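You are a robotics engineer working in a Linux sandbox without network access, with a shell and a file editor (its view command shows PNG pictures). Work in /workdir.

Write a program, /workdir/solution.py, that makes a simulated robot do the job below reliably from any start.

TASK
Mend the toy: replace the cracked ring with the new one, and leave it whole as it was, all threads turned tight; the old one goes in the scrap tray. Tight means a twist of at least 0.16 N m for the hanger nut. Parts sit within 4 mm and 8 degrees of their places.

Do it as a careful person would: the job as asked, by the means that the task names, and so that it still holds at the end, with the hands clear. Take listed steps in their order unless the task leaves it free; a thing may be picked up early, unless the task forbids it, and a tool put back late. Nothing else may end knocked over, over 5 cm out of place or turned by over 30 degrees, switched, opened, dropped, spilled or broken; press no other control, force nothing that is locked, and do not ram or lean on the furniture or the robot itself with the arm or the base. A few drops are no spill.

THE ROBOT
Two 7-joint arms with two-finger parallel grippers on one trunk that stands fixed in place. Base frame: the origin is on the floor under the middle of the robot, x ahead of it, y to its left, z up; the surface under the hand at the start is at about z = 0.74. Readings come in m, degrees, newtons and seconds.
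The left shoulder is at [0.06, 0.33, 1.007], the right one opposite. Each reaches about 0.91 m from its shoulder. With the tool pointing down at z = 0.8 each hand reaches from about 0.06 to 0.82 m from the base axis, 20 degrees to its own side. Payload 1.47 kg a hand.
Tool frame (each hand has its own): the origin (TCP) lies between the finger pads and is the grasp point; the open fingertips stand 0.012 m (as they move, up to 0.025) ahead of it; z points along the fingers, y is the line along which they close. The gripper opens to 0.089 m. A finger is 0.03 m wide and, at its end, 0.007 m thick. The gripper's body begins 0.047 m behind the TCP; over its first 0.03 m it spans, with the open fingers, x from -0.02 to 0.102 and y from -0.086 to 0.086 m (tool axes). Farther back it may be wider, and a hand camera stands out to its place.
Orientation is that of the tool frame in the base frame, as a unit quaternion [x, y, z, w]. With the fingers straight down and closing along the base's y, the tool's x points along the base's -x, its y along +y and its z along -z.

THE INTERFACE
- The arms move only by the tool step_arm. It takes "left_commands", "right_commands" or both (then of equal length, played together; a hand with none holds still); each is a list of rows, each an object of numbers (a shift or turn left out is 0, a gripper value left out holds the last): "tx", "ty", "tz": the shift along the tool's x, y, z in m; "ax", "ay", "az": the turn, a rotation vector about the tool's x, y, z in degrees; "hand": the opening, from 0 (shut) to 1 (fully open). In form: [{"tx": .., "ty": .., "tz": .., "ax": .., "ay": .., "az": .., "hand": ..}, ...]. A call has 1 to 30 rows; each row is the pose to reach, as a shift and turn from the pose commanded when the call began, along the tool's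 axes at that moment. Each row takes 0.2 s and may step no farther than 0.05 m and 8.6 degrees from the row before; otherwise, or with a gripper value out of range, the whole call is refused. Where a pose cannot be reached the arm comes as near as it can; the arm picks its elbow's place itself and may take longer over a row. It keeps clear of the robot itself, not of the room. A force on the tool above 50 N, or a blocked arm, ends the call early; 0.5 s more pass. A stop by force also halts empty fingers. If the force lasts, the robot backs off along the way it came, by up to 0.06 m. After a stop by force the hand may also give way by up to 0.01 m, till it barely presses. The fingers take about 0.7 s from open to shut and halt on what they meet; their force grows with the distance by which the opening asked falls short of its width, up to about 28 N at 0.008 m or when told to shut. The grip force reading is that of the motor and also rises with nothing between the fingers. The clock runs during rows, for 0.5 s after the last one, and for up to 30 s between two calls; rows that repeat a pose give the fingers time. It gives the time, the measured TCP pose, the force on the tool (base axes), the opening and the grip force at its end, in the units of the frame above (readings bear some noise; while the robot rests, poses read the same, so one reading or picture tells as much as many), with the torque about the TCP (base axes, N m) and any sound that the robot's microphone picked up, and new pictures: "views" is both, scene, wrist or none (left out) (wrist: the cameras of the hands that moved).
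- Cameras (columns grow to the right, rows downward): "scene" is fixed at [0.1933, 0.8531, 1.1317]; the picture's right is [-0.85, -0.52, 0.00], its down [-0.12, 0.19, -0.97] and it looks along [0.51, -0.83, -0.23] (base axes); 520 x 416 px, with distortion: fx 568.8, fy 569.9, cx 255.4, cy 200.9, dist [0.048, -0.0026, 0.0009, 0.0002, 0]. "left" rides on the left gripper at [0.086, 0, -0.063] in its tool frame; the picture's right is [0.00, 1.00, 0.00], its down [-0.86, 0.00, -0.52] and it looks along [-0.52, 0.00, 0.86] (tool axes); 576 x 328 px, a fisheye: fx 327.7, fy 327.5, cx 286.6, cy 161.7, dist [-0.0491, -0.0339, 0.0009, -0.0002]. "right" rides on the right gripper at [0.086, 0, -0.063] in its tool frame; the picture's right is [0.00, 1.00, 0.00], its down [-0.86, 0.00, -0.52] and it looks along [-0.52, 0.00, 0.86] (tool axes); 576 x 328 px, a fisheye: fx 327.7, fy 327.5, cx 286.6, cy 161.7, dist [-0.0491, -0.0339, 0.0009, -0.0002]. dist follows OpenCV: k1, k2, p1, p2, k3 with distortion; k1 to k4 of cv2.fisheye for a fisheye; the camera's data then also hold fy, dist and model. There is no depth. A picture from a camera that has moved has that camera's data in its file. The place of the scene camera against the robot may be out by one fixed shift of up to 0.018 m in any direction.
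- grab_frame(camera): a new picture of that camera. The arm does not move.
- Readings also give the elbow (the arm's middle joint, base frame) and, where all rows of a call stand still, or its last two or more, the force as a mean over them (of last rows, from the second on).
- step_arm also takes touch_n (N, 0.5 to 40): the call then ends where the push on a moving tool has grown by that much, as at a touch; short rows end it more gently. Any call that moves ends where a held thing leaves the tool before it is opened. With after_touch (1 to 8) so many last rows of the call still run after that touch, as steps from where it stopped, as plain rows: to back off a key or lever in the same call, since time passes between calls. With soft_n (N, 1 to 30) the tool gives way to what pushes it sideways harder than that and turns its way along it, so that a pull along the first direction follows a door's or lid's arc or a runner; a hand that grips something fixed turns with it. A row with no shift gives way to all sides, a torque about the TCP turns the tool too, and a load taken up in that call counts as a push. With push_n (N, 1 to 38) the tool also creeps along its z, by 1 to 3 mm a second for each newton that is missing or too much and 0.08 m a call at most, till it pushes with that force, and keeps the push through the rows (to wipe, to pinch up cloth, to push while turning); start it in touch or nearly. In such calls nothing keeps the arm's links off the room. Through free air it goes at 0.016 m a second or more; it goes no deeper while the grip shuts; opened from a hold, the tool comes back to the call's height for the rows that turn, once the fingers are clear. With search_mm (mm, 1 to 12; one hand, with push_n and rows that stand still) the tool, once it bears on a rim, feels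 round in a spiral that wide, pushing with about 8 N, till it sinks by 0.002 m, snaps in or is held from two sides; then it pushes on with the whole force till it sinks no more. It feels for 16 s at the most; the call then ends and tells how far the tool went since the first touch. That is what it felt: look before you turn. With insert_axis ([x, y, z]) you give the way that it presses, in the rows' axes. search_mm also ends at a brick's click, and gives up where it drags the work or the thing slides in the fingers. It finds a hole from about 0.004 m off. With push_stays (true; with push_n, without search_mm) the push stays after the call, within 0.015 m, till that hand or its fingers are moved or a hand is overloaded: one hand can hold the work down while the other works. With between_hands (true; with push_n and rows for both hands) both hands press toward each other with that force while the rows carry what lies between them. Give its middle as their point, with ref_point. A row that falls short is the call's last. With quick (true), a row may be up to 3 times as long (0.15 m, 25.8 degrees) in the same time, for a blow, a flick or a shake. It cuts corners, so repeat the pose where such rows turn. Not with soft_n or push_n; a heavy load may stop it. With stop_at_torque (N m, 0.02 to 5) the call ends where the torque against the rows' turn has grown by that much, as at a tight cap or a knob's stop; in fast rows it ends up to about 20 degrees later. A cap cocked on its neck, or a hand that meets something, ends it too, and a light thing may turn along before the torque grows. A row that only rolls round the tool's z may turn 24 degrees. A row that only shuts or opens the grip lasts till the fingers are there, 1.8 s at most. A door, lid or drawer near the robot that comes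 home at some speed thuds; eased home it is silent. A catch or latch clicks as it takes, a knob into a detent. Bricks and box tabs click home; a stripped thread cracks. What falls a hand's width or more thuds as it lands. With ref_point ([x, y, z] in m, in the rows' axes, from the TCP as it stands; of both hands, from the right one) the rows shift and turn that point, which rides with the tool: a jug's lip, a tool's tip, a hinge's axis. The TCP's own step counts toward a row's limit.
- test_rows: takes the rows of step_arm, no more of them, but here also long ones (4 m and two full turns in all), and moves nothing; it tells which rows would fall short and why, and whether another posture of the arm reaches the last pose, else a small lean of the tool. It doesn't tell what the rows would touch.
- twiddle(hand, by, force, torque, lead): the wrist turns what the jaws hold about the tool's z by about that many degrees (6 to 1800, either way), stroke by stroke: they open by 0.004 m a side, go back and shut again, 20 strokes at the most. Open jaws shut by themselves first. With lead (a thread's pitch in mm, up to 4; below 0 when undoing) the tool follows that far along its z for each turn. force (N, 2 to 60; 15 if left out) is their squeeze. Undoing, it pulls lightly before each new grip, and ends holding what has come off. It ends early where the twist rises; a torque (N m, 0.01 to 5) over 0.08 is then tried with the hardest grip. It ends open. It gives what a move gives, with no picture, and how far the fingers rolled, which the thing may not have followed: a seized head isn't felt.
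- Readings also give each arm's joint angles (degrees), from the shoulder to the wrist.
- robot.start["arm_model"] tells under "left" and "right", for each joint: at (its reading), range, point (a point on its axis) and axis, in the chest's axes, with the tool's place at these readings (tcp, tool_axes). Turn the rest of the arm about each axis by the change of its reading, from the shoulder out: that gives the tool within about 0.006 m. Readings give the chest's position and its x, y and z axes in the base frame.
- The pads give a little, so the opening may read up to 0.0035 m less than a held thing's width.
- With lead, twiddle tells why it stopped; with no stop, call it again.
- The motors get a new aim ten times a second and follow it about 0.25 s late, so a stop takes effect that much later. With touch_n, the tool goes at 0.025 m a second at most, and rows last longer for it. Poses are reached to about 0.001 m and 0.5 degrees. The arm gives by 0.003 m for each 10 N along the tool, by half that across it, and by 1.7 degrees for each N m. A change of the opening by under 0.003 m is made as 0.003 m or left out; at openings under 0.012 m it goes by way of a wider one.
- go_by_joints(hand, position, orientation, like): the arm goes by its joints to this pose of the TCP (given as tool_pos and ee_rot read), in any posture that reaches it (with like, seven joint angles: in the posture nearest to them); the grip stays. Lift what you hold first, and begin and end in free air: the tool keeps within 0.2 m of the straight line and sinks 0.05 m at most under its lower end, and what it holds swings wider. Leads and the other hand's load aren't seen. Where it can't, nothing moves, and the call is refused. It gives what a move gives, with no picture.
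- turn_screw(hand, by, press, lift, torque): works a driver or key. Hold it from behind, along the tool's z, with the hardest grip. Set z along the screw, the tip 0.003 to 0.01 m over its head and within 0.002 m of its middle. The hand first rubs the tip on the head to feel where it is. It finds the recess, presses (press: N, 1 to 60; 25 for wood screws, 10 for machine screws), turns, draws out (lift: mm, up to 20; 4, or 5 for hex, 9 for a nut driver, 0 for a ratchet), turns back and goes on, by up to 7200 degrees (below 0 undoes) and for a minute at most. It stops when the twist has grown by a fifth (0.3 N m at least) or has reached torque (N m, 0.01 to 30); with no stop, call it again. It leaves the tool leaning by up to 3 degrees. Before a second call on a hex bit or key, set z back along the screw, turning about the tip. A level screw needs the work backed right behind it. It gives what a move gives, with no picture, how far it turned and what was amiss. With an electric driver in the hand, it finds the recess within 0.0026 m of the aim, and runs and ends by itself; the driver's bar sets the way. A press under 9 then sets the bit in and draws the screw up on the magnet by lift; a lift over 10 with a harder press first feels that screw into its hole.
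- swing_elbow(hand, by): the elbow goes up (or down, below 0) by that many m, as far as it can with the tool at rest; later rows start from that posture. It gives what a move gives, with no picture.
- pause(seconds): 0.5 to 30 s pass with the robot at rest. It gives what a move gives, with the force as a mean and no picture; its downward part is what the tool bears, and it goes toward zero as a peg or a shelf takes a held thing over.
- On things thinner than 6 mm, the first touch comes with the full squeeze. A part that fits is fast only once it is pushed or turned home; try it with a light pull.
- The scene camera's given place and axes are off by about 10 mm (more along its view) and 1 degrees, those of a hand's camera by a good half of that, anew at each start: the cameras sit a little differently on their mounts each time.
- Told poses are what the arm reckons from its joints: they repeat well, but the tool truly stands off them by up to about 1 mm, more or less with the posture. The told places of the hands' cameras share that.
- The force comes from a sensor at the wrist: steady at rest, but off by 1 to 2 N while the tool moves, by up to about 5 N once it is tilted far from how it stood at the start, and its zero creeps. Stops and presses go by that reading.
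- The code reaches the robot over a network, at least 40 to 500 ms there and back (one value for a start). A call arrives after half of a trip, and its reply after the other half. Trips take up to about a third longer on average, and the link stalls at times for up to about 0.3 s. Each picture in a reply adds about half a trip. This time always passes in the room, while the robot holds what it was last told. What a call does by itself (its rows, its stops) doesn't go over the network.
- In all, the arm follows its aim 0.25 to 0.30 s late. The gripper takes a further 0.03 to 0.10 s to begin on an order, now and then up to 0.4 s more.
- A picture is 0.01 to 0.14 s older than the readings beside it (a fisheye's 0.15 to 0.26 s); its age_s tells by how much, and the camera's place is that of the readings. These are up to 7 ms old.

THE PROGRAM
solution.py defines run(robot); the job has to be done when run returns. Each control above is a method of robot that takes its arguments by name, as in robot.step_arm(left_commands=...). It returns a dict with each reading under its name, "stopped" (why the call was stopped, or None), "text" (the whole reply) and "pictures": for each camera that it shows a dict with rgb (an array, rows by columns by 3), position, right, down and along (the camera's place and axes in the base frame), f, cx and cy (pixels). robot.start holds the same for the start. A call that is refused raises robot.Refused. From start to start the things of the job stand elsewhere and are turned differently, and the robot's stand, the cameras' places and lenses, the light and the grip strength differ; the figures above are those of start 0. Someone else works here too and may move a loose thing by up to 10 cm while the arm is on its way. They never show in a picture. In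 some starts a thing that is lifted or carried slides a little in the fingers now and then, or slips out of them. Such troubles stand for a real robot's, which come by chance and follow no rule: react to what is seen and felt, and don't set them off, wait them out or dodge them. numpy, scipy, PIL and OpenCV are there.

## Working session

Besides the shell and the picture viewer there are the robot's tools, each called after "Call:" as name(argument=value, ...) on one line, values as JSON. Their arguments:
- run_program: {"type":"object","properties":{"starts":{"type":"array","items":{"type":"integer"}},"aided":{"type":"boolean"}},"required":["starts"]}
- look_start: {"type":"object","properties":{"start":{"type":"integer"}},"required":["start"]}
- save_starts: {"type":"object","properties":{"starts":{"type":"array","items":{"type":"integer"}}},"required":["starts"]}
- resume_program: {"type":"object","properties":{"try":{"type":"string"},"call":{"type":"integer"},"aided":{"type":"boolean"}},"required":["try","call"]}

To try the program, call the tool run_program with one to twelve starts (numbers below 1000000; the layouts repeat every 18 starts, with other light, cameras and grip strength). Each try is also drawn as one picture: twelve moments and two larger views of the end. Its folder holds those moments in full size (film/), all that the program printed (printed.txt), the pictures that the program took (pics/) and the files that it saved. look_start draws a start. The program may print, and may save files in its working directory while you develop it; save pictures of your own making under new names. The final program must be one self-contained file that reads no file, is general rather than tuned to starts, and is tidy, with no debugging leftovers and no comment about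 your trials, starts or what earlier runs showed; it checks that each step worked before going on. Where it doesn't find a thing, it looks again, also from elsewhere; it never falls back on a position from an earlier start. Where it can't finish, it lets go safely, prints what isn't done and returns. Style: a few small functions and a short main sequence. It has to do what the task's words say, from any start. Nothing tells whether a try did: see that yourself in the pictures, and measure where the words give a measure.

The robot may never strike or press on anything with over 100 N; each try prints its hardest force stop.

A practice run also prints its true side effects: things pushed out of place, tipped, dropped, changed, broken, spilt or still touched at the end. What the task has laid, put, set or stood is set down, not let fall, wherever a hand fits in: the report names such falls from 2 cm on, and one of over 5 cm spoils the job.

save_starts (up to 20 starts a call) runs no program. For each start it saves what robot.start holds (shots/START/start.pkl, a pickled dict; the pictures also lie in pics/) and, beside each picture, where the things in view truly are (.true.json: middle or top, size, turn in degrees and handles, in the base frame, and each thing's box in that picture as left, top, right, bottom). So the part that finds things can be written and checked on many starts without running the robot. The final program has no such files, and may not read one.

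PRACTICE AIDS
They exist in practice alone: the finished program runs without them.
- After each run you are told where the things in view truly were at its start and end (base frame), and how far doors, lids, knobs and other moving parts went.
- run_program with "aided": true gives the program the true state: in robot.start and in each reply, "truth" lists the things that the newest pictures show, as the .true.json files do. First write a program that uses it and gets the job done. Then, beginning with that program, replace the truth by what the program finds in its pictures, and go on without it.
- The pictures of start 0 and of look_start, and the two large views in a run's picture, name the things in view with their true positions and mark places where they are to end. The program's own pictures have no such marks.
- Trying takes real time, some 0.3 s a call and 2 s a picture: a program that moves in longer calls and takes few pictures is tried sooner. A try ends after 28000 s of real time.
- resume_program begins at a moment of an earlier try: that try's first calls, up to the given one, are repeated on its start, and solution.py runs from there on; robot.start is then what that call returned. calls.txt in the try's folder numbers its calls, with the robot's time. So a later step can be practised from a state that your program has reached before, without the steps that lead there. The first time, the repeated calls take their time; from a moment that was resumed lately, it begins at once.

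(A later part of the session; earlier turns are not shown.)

```bash
cd /workdir/src; ls -la; wc -l *.py; cat build.sh; cat a_base.py; cat z_log.py
```

```text
total 88
drwxr-xr-x  2 agent agent  4096 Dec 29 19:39 .
drwxr-xr-x 10 agent agent  4096 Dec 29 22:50 ..
-rw-r--r--  1 agent agent  3180 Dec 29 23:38 a_base.py
-rw-r--r--  1 agent agent  6933 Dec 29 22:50 b_vision.py
-rwxr-xr-x  1 agent agent   337 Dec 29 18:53 build.sh
-rw-r--r--  1 agent agent  6024 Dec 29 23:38 c_things.py
-rw-r--r--  1 agent agent  8610 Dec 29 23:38 d_hand.py
-rw-r--r--  1 agent agent 27049 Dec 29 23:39 e_job.py
-rw-r--r--  1 agent agent   275 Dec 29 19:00 ed.py
-rw-r--r--  1 agent agent  2354 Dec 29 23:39 p.py
-rw-r--r--  1 agent agent  6512 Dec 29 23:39 z_log.py
   81 a_base.py
  130 b_vision.py
  142 c_things.py
  177 d_hand.py
  619 e_job.py
    4 ed.py
   59 p.py
   98 z_log.py
 1310 total
#!/bin/bash
cd /workdir/src; cat a_base.py b_vision.py c_things.py d_hand.py e_job.py > ../dev/v.py
if [ "$1" = final ]; then cp ../dev/v.py ../solution.py; else cat ../dev/v.py z_log.py > ../solution.py; fi
python3 -m pyflakes ../dev/v.py 2>/dev/null; python3 -c "import ast;ast.parse(open('../solution.py').read())"; wc -l ../dev/v.py
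"""Mend the stacking toy: swap its cracked ring for the new one and tighten the hanger nut."""
from contextlib import suppress
from copy import copy
from itertools import product

import cv2
import numpy as np
from scipy import ndimage
from scipy.optimize import least_squares
from scipy.spatial.transform import Rotation

UP = np.array([0.0, 0.0, 1.0])
TABLE = 0.74
HUB, SHOULDER, TIP = 0.030, 0.162, 0.178  # heights on the spindle, from its foot
PITCH, TIGHT = 1.5, 0.25                  # the nut's thread in mm, and the twist to give it in N m
TILTED, STEEP, UPRIGHT, OVER = 46, 70, 90, 155  # pitches of a hand; tilted, it clears the shaft
# Headings open to the wrist at each pitch, from the direction in which the arm reaches out.
TURNS = {TILTED: range(-80, -13, 2), STEEP: range(-335, -24, 5), UPRIGHT: range(-335, -14, 5),
         OVER: range(-260, -219, 5)}
LOW, HIGH = 0.85, 1.0                     # tool heights that clear loose parts, and the whole toy
MOUNT_LEEWAY = [0.006] * 3 + [0.01] * 3  # how far a hand's camera may sit off, in m and radians
WIDE, NARROW = (18, 10, 5, 3, 3), (6, 3, 3)  # pixels searched for edges, round by round

# Colours as log red/green, log green/blue and log green, followed by the spread of each.
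WOOD_RGB = (190, 152, 98)
COLOURS = {
    'wood': (0.21, 0.40, 5.0, 0.06, 0.08, 0.30), 'paper': (0.02, 0.15, 5.0, 0.05, 0.06, 0.50),
    'grey': (-0.04, -0.01, 4.7, 0.06, 0.07, 0.70), 'red': (1.00, 0.05, 4.2, 0.28, 0.15, 0.50),
    'green': (-0.80, 0.55, 4.7, 0.25, 0.16, 0.55), 'pale': (-0.25, 0.27, 4.7, 0.12, 0.10, 0.45),
    'pink': (0.22, 0.11, 5.0, 0.09, 0.07, 0.40), 'yellow': (0.20, 1.25, 4.9, 0.10, 0.30, 0.50),
    'brown': (0.41, 0.32, 4.1, 0.12, 0.12, 0.35),
}


class Trouble(Exception):
    """A step did not work out; the job goes on from a fresh look."""


# ---------------------------------------------------------------- geometry

def level(heading):
    return np.array([np.cos(np.radians(heading)), np.sin(np.radians(heading)), 0.0])


def bearing(vector):
    return np.degrees(np.arctan2(vector[1], vector[0]))


def wrap(angle, period):
    return (angle + period / 2) % period - period / 2


def at_height(point, z):
    return np.array([point[0], point[1], z])


def apart(a, b):
    return np.hypot(a[0] - b[0], a[1] - b[1])


def attitude(heading, pitch):
    """Tool axes as columns: fingers pitched down along the heading, closing level, camera below."""
    z = level(heading) * np.cos(np.radians(pitch)) - UP * np.sin(np.radians(pitch))
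    y = level(heading + 90)
    return np.column_stack([np.cross(y, z), y, z])


def circle(radius, z, count=48):
    return np.array([radius * level(a) + z * UP for a in np.arange(count) * 360 / count])


def drum(radius, low, high, chamfer, count=48):
    return np.vstack([circle(radius - chamfer, low, count), circle(radius, low + chamfer, count),
                      circle(radius, high - chamfer, count), circle(radius - chamfer, high, count)])


def placed(points, pose):
    """Points of a thing in the base frame; a pose is x, y, z, yaw and two tilts."""
    return points @ Rotation.from_euler('zxy', pose[3:], degrees=True).as_matrix().T + pose[:3]




# ---- development logging
import pickle as _pk, functools as _ft, traceback as _tb
_LOG = open('log.txt', 'w'); _S = dict(t=0, n=0, truth={}, depth=0, bench=None); _PICS = []
_NAMES = {'toy': 'toy spindle', 'new ring': 'ring', 'pink lick': 'pink salt lick', 'brown lick': 'brown molasses lick'}
def _say(*a):
    print(f"{_S['n']:4d} {_S['t']:6.1f}", ' ' * _S['depth'], *a, file=_LOG, flush=True)
def _r(v, k=1): return np.round(np.asarray(v, float), k).tolist()
def _vs(thing):
    t = _S['truth'].get(_NAMES.get(thing.name, thing.name))
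    if not t or thing.pose is None: return ''
    z = t['foot_top_z'][0]
    return f"err {_r((thing.pose[:3] - [*t['centre'][:2], z]) * 1000)} yaw {wrap(thing.pose[3] - t['yaw'], 360 / (thing.lobes or 1)):.0f} true yaw {t['yaw']} tilt {t['tilt']}"
DROPS = {'red': [0.93], 'brown': [0.93], 'yellow': [0.93], 'pink': [0.93], 'pale': [0.93], 'green': [0.93]}
def _drop(kw):
    b = _S['bench']
    for h in b.hands if b else []:
        rows = kw.get(h.side + '_commands')
        if rows and h.load and h.load is not b.toy and len(rows) > 3 and 'tx' in rows[0] and DROPS.get(h.load.colour):
            way = [h.pos + h.axes @ [r['tx'], r['ty'], r['tz']] for r in rows]
            for i, p in enumerate(way[:-2]):
                if p[2] > DROPS[h.load.colour][0] and apart(p, b.toy.pose) > 0.05 and apart(way[i + 2], b.toy.pose) > 0.05:
                    DROPS[h.load.colour].pop(0); _say('DROP', h.load.name, _r(p, 3))
                    for r in rows[i:]: r['hand'] = 0.85
                    return h.side + '_commands'
class _Robot:
    def __init__(s, r): s.r = r; s.start = r.start; s.Refused = r.Refused
    def __getattr__(s, k):
        f = getattr(s.r, k)
        def g(**kw):
            drop = k == 'step_arm' and _drop(kw)
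            rep = f(**kw)
            if drop:
                rep = f(**{drop: [{'hand': 0.3}] * 4}); _S['n'] += 1
            _S['n'] += 1; _S['t'] = rep.get('time_s', _S['t'])
            if k == 'grab_frame':
                _S['truth'] = {t['name']: t for t in rep.get('truth') or []}
                b = _S['bench']; h = {'left': b.left, 'right': b.right}.get(kw['camera'])
                _PICS.append(dict(n=_S['n'], cam=kw['camera'], pic=rep['pictures'][kw['camera']], truth=_S['truth'], stack=[p.name for p in b.toy.stack],
                                  poses={t.name: None if t.pose is None else t.pose.copy() for t in b.parts + [b.toy, b.tray]},
                                  hand=h and dict(pos=h.pos, heading=h.heading, pitch=h.pitch, width=h.width, mount=h.mount.copy(), gains=h.gains, load=h.load and h.load.name)))
            elif k == 'pause': _say('pause', rep['right_gripper_width'], rep['right_torque'], rep['right_contact_force'])
            elif rep.get('stopped') or k != 'step_arm' or 'push_n' in kw:
                side = kw.get('hand') or ('left' if 'left_commands' in kw else 'right')
                _say('*', k, side, (rep.get('stopped') or '')[:95], _r(rep[side + '_tool_pos'], 4), rep[side + '_contact_force'], rep[side + '_gripper_width'], rep.get('fingers rolled', ''), rep.get('strokes', ''))
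            if k != 'grab_frame':
                _S['rep'] = rep
                for t in rep.get('truth') or []:
                    if 'centre' not in t: continue
                    s = (t['centre'], t['yaw'], t['tilt']); o = _S.setdefault('last', {}).get(t['name'])
                    held = [_NAMES.get(h.load.name, h.load.name) for h in _S['bench'].hands if h.load]
                    if o and t['name'] not in held and (np.abs(np.subtract(o[0], s[0])).max() > 0.0025 or abs(wrap(o[1] - s[1], 360)) > 3 or abs(o[2] - s[2]) > 2):
                        if t['name'] in ('toy spindle', 'scrap tray') or t['name'] not in [_NAMES.get(p.name, p.name) for p in _S['bench'].toy.stack]: _say('~', t['name'], o, '->', s)
                        _S['last'][t['name']] = s
                    if not o or t['name'] in held: _S['last'][t['name']] = s
                if rep.get('sound') or 'thud' in rep.get('text', '') or 'sound' in rep.get('text', ''): _say('SOUND', [l for l in rep['text'].split('\n') if 'sound' in l or 'thud' in l])
            return rep
        return g
def _nm(a):
    if isinstance(a, (Thing,)): return a.name
    if isinstance(a, Hand): return a.side
    if isinstance(a, np.ndarray) and a.size < 7: return str(_r(a, 4))
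    if isinstance(a, (int, float, np.floating, np.integer)): return f'{a:.4g}'
    return None
def _trace(name, after=None):
    f = globals()[name]
    @_ft.wraps(f)
    def g(*a, **k):
        if not after: _say(name, *[x for x in map(_nm, a) if x])
        _S['depth'] += 1
        try: r = f(*a, **k)
        except Trouble as e:
            if not hasattr(e, 'told'): e.told = 1; _say('TROUBLE', name, e, 'support', _S.get('sup'), [_r(_S['rep'][s + '_joint angles'], 0) for s in ('left', 'right')])
            raise
        finally: _S['depth'] -= 1
        if after: after(r, *a)
        return r
    globals()[name] = g
def _fit(r, *a): _S['sup'] = (_S.get('sup', [])[-3:] + [round(float(r[1]), 2)]); _S['fit'] = r[0]
_trace('fit', _fit); _trace('best_fit', _fit)
_trace('find', lambda r, t, *a: _say('find', t.name, r[1] is not None and _r(r[1][:4], 3), round(float(r[0]), 2), 'LYING' * r[2]))
_trace('felt_twist', lambda r, h: _say('twist', round(r, 2), h.rolled))
_trace('locate', lambda r, t, *a: _say('locate', t.name, _r(t.pose[:2], 4), _S['sup'][-1], _vs(t)))
_trace('check_hold', lambda r, h: _say('hold', h.load.name, _r(h.hold[:3] * 1000), 'tilt', _r(_S['fit'][4:]), 'w', h.width, _S['sup'][-1], _vs(h.load)))
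_trace('read_stack', lambda r, b, v: _say('stack', [p.colour for p in b.toy.stack]))
_trace('calibrate', lambda r, b, h: _say('calibrated', h.side, _r(h.mount[:3] * 1000), _r(np.degrees(h.mount[3:]), 2), _S['sup'], _vs(b.toy)))
_trace('travel', lambda r, b, h, *a: _say('travel', h.side[0], _r(h.pos, 3), round(h.heading), round(h.pitch), [round(j) for j in h.joints]))
for _n in 'shift survey reach_for pick set_down park feel_down bring_over_tip make_room put_toy_back hold_foot release_foot undo_nut scrap put_on start_nut tighten_nut mend'.split(): _trace(_n)
_init = Bench.__init__
def _init2(s, r): _init(s, r); _S['bench'] = s
Bench.__init__ = _init2
_run = run
def run(robot):
    try: _run(_Robot(robot))
    except Exception: _say(_tb.format_exc()); print(_tb.format_exc()[-600:])
    finally:
        b = _S['bench']; _pk.dump(dict(pics=_PICS, margin=b.margin, fixtures=b.fixtures), open('log.pkl', 'wb'))
```

```bash
cd /workdir/src; cat b_vision.py c_things.py
```

```text
# ---------------------------------------------------------------- pictures

class View:
    """A picture with its camera; mount corrects the camera's told place and axes."""

    def __init__(self, picture, mount=np.zeros(6), gains=1):
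        self.picture, self.mount = picture, mount
        self.eye = np.array(picture['position'])
        self.axes = np.array([picture['right'], picture['down'], picture['along']]).T
        self.rgb = cv2.GaussianBlur((picture['rgb'] * gains).astype(np.float32), (0, 0), 0.7)

    def project(self, points, mount=None):
        mount = self.mount if mount is None else mount
        rays = ((points - self.eye) @ self.axes - mount[:3]) @ Rotation.from_rotvec(mount[3:]).as_matrix()
        off_axis = np.linalg.norm(rays[..., :2], axis=-1) + 1e-12
        angle = np.arctan2(off_axis, rays[..., 2])
        lens, k = self.picture, self.picture['dist']
        if lens['model'] == 'fisheye':
            radius = angle * np.polyval([k[3], k[2], k[1], k[0], 1], angle ** 2)
        else:
            slope = np.tan(np.minimum(angle, 1.0))
            radius = slope * np.polyval([k[4], k[1], k[0], 1], slope ** 2)
        radius = np.where(angle < 1.1, radius, 9.0)
        return rays[..., :2] * (radius / off_axis)[..., None] * [lens['f'], lens['fy']] + [lens['cx'], lens['cy']]

    def sample(self, pixels):
        """Colours at a table of pixel places, NaN outside the picture."""
        return cv2.remap(self.rgb, pixels.astype(np.float32), None, cv2.INTER_LINEAR,
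                         borderMode=cv2.BORDER_CONSTANT, borderValue=(np.nan,) * 3)

    def shows(self, colour, points):
        return likeness(self.sample(self.project(points)), colour)

    def outline(self, points, pose):
        """Points of a convex piece that lie on its silhouette, their pixels and outward normals."""
        world = placed(points, pose)
        rays = world - self.eye
        ahead = rays.mean(0) / np.linalg.norm(rays.mean(0))
        side = np.cross(self.axes[:, 1], ahead)
        flat = np.column_stack([rays @ side, rays @ np.cross(ahead, side)]) / (rays @ ahead)[:, None]
        hull = cv2.convexHull((1000 * flat).astype(np.float32), returnPoints=False).ravel()
        hull = np.append(hull, hull[0])
        run = np.append(0, np.cumsum(np.linalg.norm(np.diff(flat[hull], axis=0), axis=1)))
        marks = np.linspace(0, run[-1], 96, endpoint=False)
        rim = np.column_stack([np.interp(marks, run, points[hull, k]) for k in range(3)])
        pixels = self.project(placed(rim, pose))
        normals = (np.roll(pixels, -1, 0) - np.roll(pixels, 1, 0))[:, ::-1] * [1, -1]
        return rim, pixels, normals / (np.linalg.norm(normals, axis=1)[:, None] + 1e-9)

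    def edges(self, pieces, pose, reach):
        """Silhouette points in view, where their edges really lie (or NaN), and their normals."""
        outlines = [self.outline(points, pose) for points, _ in pieces]
        steps = np.arange(-reach - 3, reach + 3.1, 0.5)
        for (_, colour), (rim, pixels, normals) in zip(pieces, outlines):
            keep = np.all((pixels > 4) & (pixels < np.array(self.rgb.shape[1::-1]) - 5), axis=1)
            for _, other, _ in outlines:
                if other is not pixels:
                    cover = other.astype(np.float32)
                    keep &= [cv2.pointPolygonTest(cover, tuple(p), True) < -1 for p in pixels]
            if colour and keep.any():
                rim, pixels, normals = rim[keep], pixels[keep], normals[keep]
                lines = pixels[:, None] + steps[:, None] * normals[:, None]
                along = (normals[:, ::-1] * [1, -1])[:, None]
                profiles = np.mean([self.sample(lines + k * along) for k in (-1, 0, 1)], axis=0)
                shifts = steps[0] + 0.5 * colour_ends(profiles, colour)
                yield rim, pixels + shifts[:, None] * normals, normals


def likeness(rgb, colour):
    """How surely pixels have this colour rather than another, from 0 to 1."""
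    logs = np.log(rgb + 12.0)
    tint = np.concatenate([-np.diff(logs, axis=-1), logs[..., 1:2]], axis=-1)
    odds = {name: (1 + np.sum(((tint - c[:3]) / c[3:]) ** 2, axis=-1) / 8) ** -5 for name, c in COLOURS.items()}
    return odds[colour] / (sum(odds.values()) + 0.002)


def colour_ends(profiles, colour):
    """Fractional index at which each profile leaves the colour, NaN where it does not."""
    like = likeness(profiles, colour)
    inner, outer = like[:, 2:-10], like[:, 10:-2]
    slope = np.nan_to_num(np.linalg.norm(profiles[:, 7:-5] - profiles[:, 5:-7], axis=-1))
    score = np.nan_to_num(slope * np.maximum(inner - outer, 0) * np.sqrt(inner))
    rows, best = np.arange(len(score)), score.argmax(1)
    for _ in range(4):
        best = np.clip(best, 1, slope.shape[1] - 2)
        before, peak, after = (slope[rows, best + k] for k in (-1, 0, 1))
        index = 6 + best + 0.5 * (before - after) / (before - 2 * peak + after - 1e-6)
        best = best - 1 + np.argmax([before, peak, after], axis=0)
    return np.where((score.max(1) > 1.5) & (peak >= np.maximum(before, after)), index, np.nan)


def fit(views, pieces, pose, leeway, mount_leeway=None, reaches=WIDE):
    """Fit coloured pieces to the edges in the views, and the views' common mount if it has leeway.

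    Returns the pose and the share of the silhouettes that the edges bear out."""
    first = np.append(pose, views[0].mount)
    scale = np.append(leeway, mount_leeway or np.zeros(6))
    loose = np.eye(12)[:, scale > 0] * scale[:, None]
    change = np.zeros(loose.shape[1])

    def misses(change):
        pose, mount = np.split(first + loose @ change, 2)
        return np.concatenate([[np.nan]] + [
            np.sum((view.project(placed(rim, pose), mount if mount_leeway else None) - found) * normals, 1)
            for view, rim, found, normals in edges])

    for reach in reaches:
        edges = [(view, *edge) for view in views for edge in view.edges(pieces, pose, reach)]
        change = least_squares(lambda c: np.append(np.nan_to_num(misses(c)), c), change,
                               loss='soft_l1', f_scale=reach / 6).x
        pose, mount = np.split(first + loose @ change, 2)
        if mount_leeway:
            views[0].mount[:] = mount
    miss = np.abs(misses(change))
    return pose, np.sum(np.exp(-0.5 * np.nan_to_num(miss, nan=9.0) ** 2)) / max(len(miss), 24)


def best_fit(views, thing, leeway, turns=(0,), shifts=1):
    """The best of the fits that begin at or near a thing's known pose, with each of these turns."""
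    best = (thing.pose, 0)
    for shift in [np.zeros(3), *circle(0.006, 0, 5)][:shifts]:
        for turn, reaches in product(turns, (NARROW, WIDE)):
            pose, support = fit(views, thing.pieces(), thing.pose + [*shift, turn, 0, 0], leeway, reaches=reaches)
            if support > best[1]:
                best = (pose, support)
        if best[1] > 0.6:
            break
    return best


# ---------------------------------------------------------------- things

class Thing:
    """Something on the table: its convex shape, its colour, and the height at which it is gripped."""

    def __init__(self, name, colour, shape, grip=0.030, lobes=0, eye=0.0):
        self.name, self.colour, self.grip, self.pose = name, colour, grip, None
        self.standing = shape, lobes, eye
        self.lay(False)
        self.width = 2 * self.radius - 0.002

    def lay(self, lying):
        """Take it as standing, or as lying on its side with its top toward its own -x."""
        shape, lobes, eye = self.standing
        if lying:
            shape = placed(shape, [0, 0, 0, 180 / (lobes or 1), 0, -90])
            shape, lobes, eye = shape - [shape[:, 0].mean(), 0, shape[:, 2].min()], 1 if eye else 2, 0
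        self.lying, self.shape, self.lobes, self.eye = lying, shape, lobes, eye
        self.radius, self.height = np.linalg.norm(shape[:, :2], axis=1).max(), shape[:, 2].max()

    def put(self, pose):
        self.pose = np.array(pose, dtype=float)

    def pieces(self):
        return [(self.shape, self.colour)]

    def probes(self):
        """Points that have the thing's colour from most sides."""
        return circle(0.55 * self.radius, self.height / 2, 8)

    def columns(self):
        """Upright cylinders that enclose it: x, y, radius, top."""
        return [(*self.pose[:2], self.radius, self.pose[2] + self.height + self.eye)]


class Toy(Thing):
    """The spindle with the parts that are on it; the top one may hang a gap above its seat."""

    def __init__(self):
        super().__init__('toy', 'red', drum(0.048, 0, 0.006, 0.0015), grip=0.196)
        self.stack, self.gap = [], 0

    def put(self, pose):
        super().put(pose)
        for i, part in enumerate(self.stack):
            part.put([*(self.pose[:3] + self.seat(i) * UP), 0 if part.pose is None else part.pose[3], 0, 0])

    def seat(self, count=None):
        """Height over the foot at which a part rests on so many others."""
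        below = self.stack[:count]
        return HUB + sum(part.height for part in below) + self.gap * (len(below) >= len(self.stack) - 1)

    def top(self):
        return max(TIP, self.seat() + sum(part.eye for part in self.stack))

    def pieces(self):
        parts = [(part.shape + self.seat(i) * UP, None if part.lobes else part.colour)
                 for i, part in enumerate(self.stack)]
        shaft = (drum(0.012, self.seat(), self.top() + 0.003, 0), None)
        return [(self.shape, 'red'), (drum(0.024, 0.006, HUB, 0), 'red'), shaft] + parts

    def probes(self):
        return circle(0.038, 0.005, 12)

    def columns(self):
        sizes = [(self.radius, self.height), (0.028, self.seat()), (0.014, self.top())]
        return [(*self.pose[:2], radius, TABLE + top) for radius, top in sizes]


class Tray(Thing):
    """The scrap tray, of which only the walls are in the way."""

    def __init__(self):
        corners = [drum(0.010, 0, 0.029, 0, 16) + [x, y, 0] for x in (-0.053, 0.053) for y in (-0.043, 0.043)]
        super().__init__('scrap tray', 'grey', np.vstack(corners), lobes=2)

    def columns(self):
        rim = circle(1, 0, 40)
        rim = rim / np.abs(rim).max(1, keepdims=True) * [0.061, 0.051, 0]
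        return [(x, y, 0.007, TABLE + self.height) for x, y, _ in placed(rim, self.pose)]


def ring(name, colour, radius=0.0271, chamfer=0.003):
    return Thing(name, colour, drum(radius, 0, 0.026, chamfer, 8), lobes=8)


def lick(name, colour):
    return Thing(name, colour, drum(0.028, 0, 0.042, 0.002), grip=0.034)


def hanger_nut():
    shape = np.vstack([drum(0.0226, 0, 0.0145, 0, 12), circle(0.0185, 0.0195, 12)])
    return Thing('hanger nut', 'red', shape, grip=0.027, lobes=12, eye=0.028)


def table_grid(cell):
    x, y = np.meshgrid(np.arange(0.25, 0.95, cell), np.arange(-0.85, 0.85, cell), indexing='ij')
    return np.stack([x, y, np.full_like(x, TABLE)], axis=-1)


def place_on_table(thing, views, leeway, any_turn, shifts=1):
    """The pose near the known one that the views bear out best, and how well they do."""
    period = 360 / thing.lobes if thing.lobes else 0
    turns = np.arange(0, period, min(period / 4, 30)) if any_turn and period else [0]
    return best_fit(views, thing, [leeway, leeway, 0, period / (3 if any_turn else 30), 0, 0], turns, shifts)


def patches(thing, views, margin):
    """Places on the table where the thing's colour stands free, best first, each with its clearest views."""
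    grid = table_grid(0.01)
    grid = (grid if margin is None else grid[margin > 0]).reshape(-1, 1, 3)
    within, around = grid + thing.probes(), grid + circle(thing.radius + 0.018, thing.height / 3, 12)

    def share(colours, points):
        return np.array([np.nan_to_num(sum(view.shows(c, points) for c in colours)).mean(1) for view in views])

    inside, bare = share([thing.colour], within), share(['wood'], within)
    free = share({'wood', 'grey'} - {thing.colour}, around)
    score = np.sum(inside ** 2 * free, 0) / (1 + np.sum(inside + 2 * bare, 0))
    while score.max() > 0.12:
        peak = score.argmax()
        distance = np.linalg.norm(grid[:, 0] - grid[peak], axis=1)
        place = np.average(grid[:, 0], 0, (distance < 0.04) * score ** 6)
        yield place, [views[i] for i in np.argsort(-inside[:, peak])[:2]]
        score[distance < 0.05] = 0


def find(thing, views, margin, may_lie):
    """Try the thing's shape on the patches of its colour; return the best support, pose and lie."""
    best, trial = (0, None, False), copy(thing)
    for place, clearest in patches(thing, views, margin):
        trial.pose = np.append(place, [0, 0, 0])
        for view, lying in product(clearest, {False, may_lie}):
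            trial.lay(lying)
            pose, support = place_on_table(trial, [view], 0.02, True)
            if support - 0.04 * lying > best[0]:
                best = (support - 0.04 * lying, pose, lying)
        if best[0] > 0.7:
            break
    return best
```

```bash
cd /workdir/src; cat d_hand.py; cat ed.py
```

```text
# ---------------------------------------------------------------- hands

class Hand:
    """One arm with its gripper and its camera."""

    # Spheres that enclose the open hand: x, y, z in the tool frame, and the radius.
    BODY = np.array([(x, side * y, z, radius) for side in (-1, 1) for x, y, z, radius in (
        (0.007, 0.048, 0.004, 0.009), (-0.007, 0.048, 0.004, 0.009), (0, 0.052, -0.010, 0.016),
        (0, 0.058, -0.03, 0.02), (0, 0.06, -0.065, 0.028),
        (0.082, 0.012, -0.07, 0.02), (0.045, 0, -0.09, 0.03), (0, 0.01, -0.12, 0.045),
        (0, 0, -0.18, 0.055), (0, 0, -0.25, 0.09))])

    def __init__(self, robot, side):
        self.robot, self.side = robot, side
        self.sign = 1 if side == 'left' else -1
        self.shoulder = np.add(robot.start['chest position'], robot.start['arm_model'][side]['point'][0])
        self.mount, self.calibrated, self.rolled = np.zeros(6), False, 0
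        self.load, self.hold, self.hold_pitch, self.pressing = None, None, None, False
        self.read(robot.start)
        self.aim = (self.heading, UPRIGHT)
        view = View(robot.start['pictures'][side])
        table = np.vstack([[0.55, self.pos[1], 0] + circle(radius, TABLE) for radius in (0.04, 0.08, 0.12)])
        self.gains = WOOD_RGB / np.nanmedian(view.sample(view.project(table[None])), axis=(0, 1))

    def read(self, reply):
        self.pos = np.array(reply[f'{self.side}_tool_pos'])
        self.axes = Rotation.from_quat(reply[f'{self.side}_ee_rot']).as_matrix()
        self.width = reply[f'{self.side}_gripper_width']
        self.joints = reply[f'{self.side}_joint angles']
        self.force, self.torque = reply[f'{self.side}_contact_force'], reply[f'{self.side}_torque']
        middle = self.azimuth(self.pos) - 180  # of the headings that the wrist can roll to
        self.heading = middle + wrap(bearing(self.axes[:, 1]) - 90 - middle, 360)
        self.pitch = bearing([self.axes[:, 2] @ level(self.heading), -self.axes[2, 2]])

    def azimuth(self, point):
        return bearing(point[:2] - self.shoulder[:2])

    def stretch(self, point, heading, pitch):
        """Distance from the shoulder to the wrist."""
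        return np.linalg.norm(point - 0.247 * attitude(heading, pitch)[:, 2] - self.shoulder)

    def spheres(self, point, heading, pitch):
        return np.column_stack([point + self.BODY[:, :3] @ attitude(heading, pitch).T, self.BODY[:, 3]])

    def look(self):
        return View(self.robot.grab_frame(camera=self.side)['pictures'][self.side], self.mount, self.gains)

    def call(self, control, **arguments):
        """Run a control, see that the load is still there, and return why it stopped."""
        try:
            reply = control(**arguments)
        except self.robot.Refused as refusal:
            raise Trouble(f'the {self.side} arm refused: {refusal}')
        self.read(reply)
        self.rolled += reply.get('fingers rolled', 0)
        stopped = reply['stopped'] or ''
        if self.load and (self.width < self.load.width - 0.008 or f'{self.side} hand): the held' in stopped):
            lost, self.load = self.load, None
            raise Trouble(f'the {lost.name} slipped from the fingers')
        if self.load:
            self.load.put(self.load_pose(self.pos, self.heading))
        return '' if 'left the tool' in stopped else stopped  # fingers that only press can set that off

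    def play(self, rows, **options):
        return self.call(self.robot.step_arm, **{f'{self.side}_commands': rows}, **options)

    def row(self, point, heading, pitch):
        turn = Rotation.from_matrix(self.axes.T @ attitude(heading, pitch)).as_rotvec(degrees=True)
        values = np.append((point - self.pos) @ self.axes, turn)
        return dict(zip(('tx', 'ty', 'tz', 'ax', 'ay', 'az'), values.tolist()))

    def advance(self, goal, step, **options):
        """One call's worth of the straight way to the goal and the aim."""
        here, there = np.array([*self.pos, self.heading, self.pitch]), np.array([*goal, *self.aim])
        count = 1 + int(max(np.linalg.norm(goal - self.pos) / step, np.linalg.norm((there - here)[3:]) / 7))
        way = np.linspace(here, there, count + 1)[1:25]
        rows = [self.row(pose[:3], *pose[3:]) for pose in way]
        return self.play(rows + rows[-1:] * 2 * (count == len(way)), **options)

    def probe(self, goal, step, force):
        """Go straight toward the goal until the tool meets this force; tell whether it did."""
        for _ in range(6 + int(np.linalg.norm(goal - self.pos) / step / 20)):
            if self.advance(goal, step, touch_n=force):
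                return True
            if np.linalg.norm(goal - self.pos) < 0.0025:
                return False
        raise Trouble(f'the {self.side} hand fell short')

    def glide(self, goal, step=0.005, force=5):
        """Go slowly to where there should be nothing in the way."""
        if self.probe(goal, step, force):
            raise Trouble(f'the {self.side} hand met something')

    def move(self, goal, heading=None, pitch=None, step=0.03):
        """Go straight through free air."""
        self.aim = (self.aim[0] if heading is None else heading, pitch or self.aim[1])
        for _ in range(7):
            if self.advance(goal, step):
                raise Trouble(f'the {self.side} hand was stopped')
            turn = np.subtract(self.aim, (self.heading, self.pitch))
            if np.linalg.norm(goal - self.pos) < 0.0025 and np.linalg.norm(turn) < 1:
                return
        raise Trouble(f'the {self.side} hand fell short')

    def settle(self, goal):
        """Go to the goal as closely as the arm can."""
        for _ in range(3):
            self.move(goal)
            if apart(goal, self.pos) < 0.0004:
                return

    def steady(self):
        """Wait until the fingers have come to rest."""
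        for _ in range(10):
            width, torque = self.width, self.torque
            self.call(self.robot.pause, seconds=2)
            if abs(self.width - width) < 0.0003 and np.allclose(self.torque, torque, atol=0.04):
                return

    def open(self, width=0.089):
        self.load = None
        self.play([{'hand': min(1.0, width / 0.089)}] * 2)

    def grasp(self, thing):
        self.play([{'hand': max(0.0, thing.width - 0.016) / 0.089}] * 3)
        if abs(self.width - thing.width) > 0.006:
            raise Trouble(f'the fingers did not close on the {thing.name}')
        self.take(thing)

    def take(self, thing):
        """Note how the thing sits in the hand: ahead, aside, up, and its turn."""
        shift = Rotation.from_euler('z', -self.heading, degrees=True).apply(thing.pose[:3] - self.pos)
        self.load, self.hold = thing, np.append(shift, thing.pose[3] - self.heading)
        self.hold_pitch = self.aim[1]

    def load_pose(self, point, heading):
        shift = Rotation.from_euler('z', heading, degrees=True).apply(self.hold[:3])
        return np.array([*(point + shift), self.hold[3] + heading, 0, 0])

    def tool_for(self, place, heading):
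        """Where the tool has to be for its load to stand at the place."""
        return place[:3] - self.load_pose(np.zeros(3), heading)[:3]

    def twiddle(self, **arguments):
        self.load = None
        stopped = self.call(self.robot.twiddle, hand=self.side, force=20, **arguments)
        self.aim = (self.heading, UPRIGHT)
        return stopped

    def rise(self, z=HIGH):
        if self.pos[2] < z - 0.003:
            self.move(at_height(self.pos, z), step=0.02)

    def home(self):
        return at_height(self.shoulder + [0.38, 0.06, 0], HIGH + 0.08)

    def unfold(self):
        """Take up, over the home place, a posture that leaves every joint room."""
        heading = self.azimuth(self.home()) - 30
        orientation = Rotation.from_matrix(attitude(heading, UPRIGHT)).as_quat()
        self.call(self.robot.go_by_joints, hand=self.side, position=self.home().tolist(),
                  orientation=orientation.tolist(), like=[0, -10, 0, 115, 0, 75, 150 * self.sign])
        self.aim = (heading, UPRIGHT)

    def wound(self):
        """How far the elbow has swung round from its unfolded place, in degrees."""
        return max(abs(self.joints[2]), -90 * np.sign(self.joints[5]))

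    def retire(self):
        """Go home above everything, and unfold there if the arm has wound itself up."""
        self.rise()
        with suppress(Trouble):
            self.move(self.home(), self.azimuth(self.home()) - 30, UPRIGHT)
        if self.wound() > 15 or apart(self.pos, self.home()) > 0.01:
            self.unfold()


def sub(f,a,b,n=1):
    s=open(f).read(); assert s.count(a)>=1,(f,a); open(f,'w').write(s.replace(a,b) if n==0 else s.replace(a,b,n))
def swap(f,start,end,new):
    s=open(f).read(); a=s.index(start); b=s.index(end,a+1) if end else len(s); open(f,'w').write(s[:a]+new+s[b:])
```

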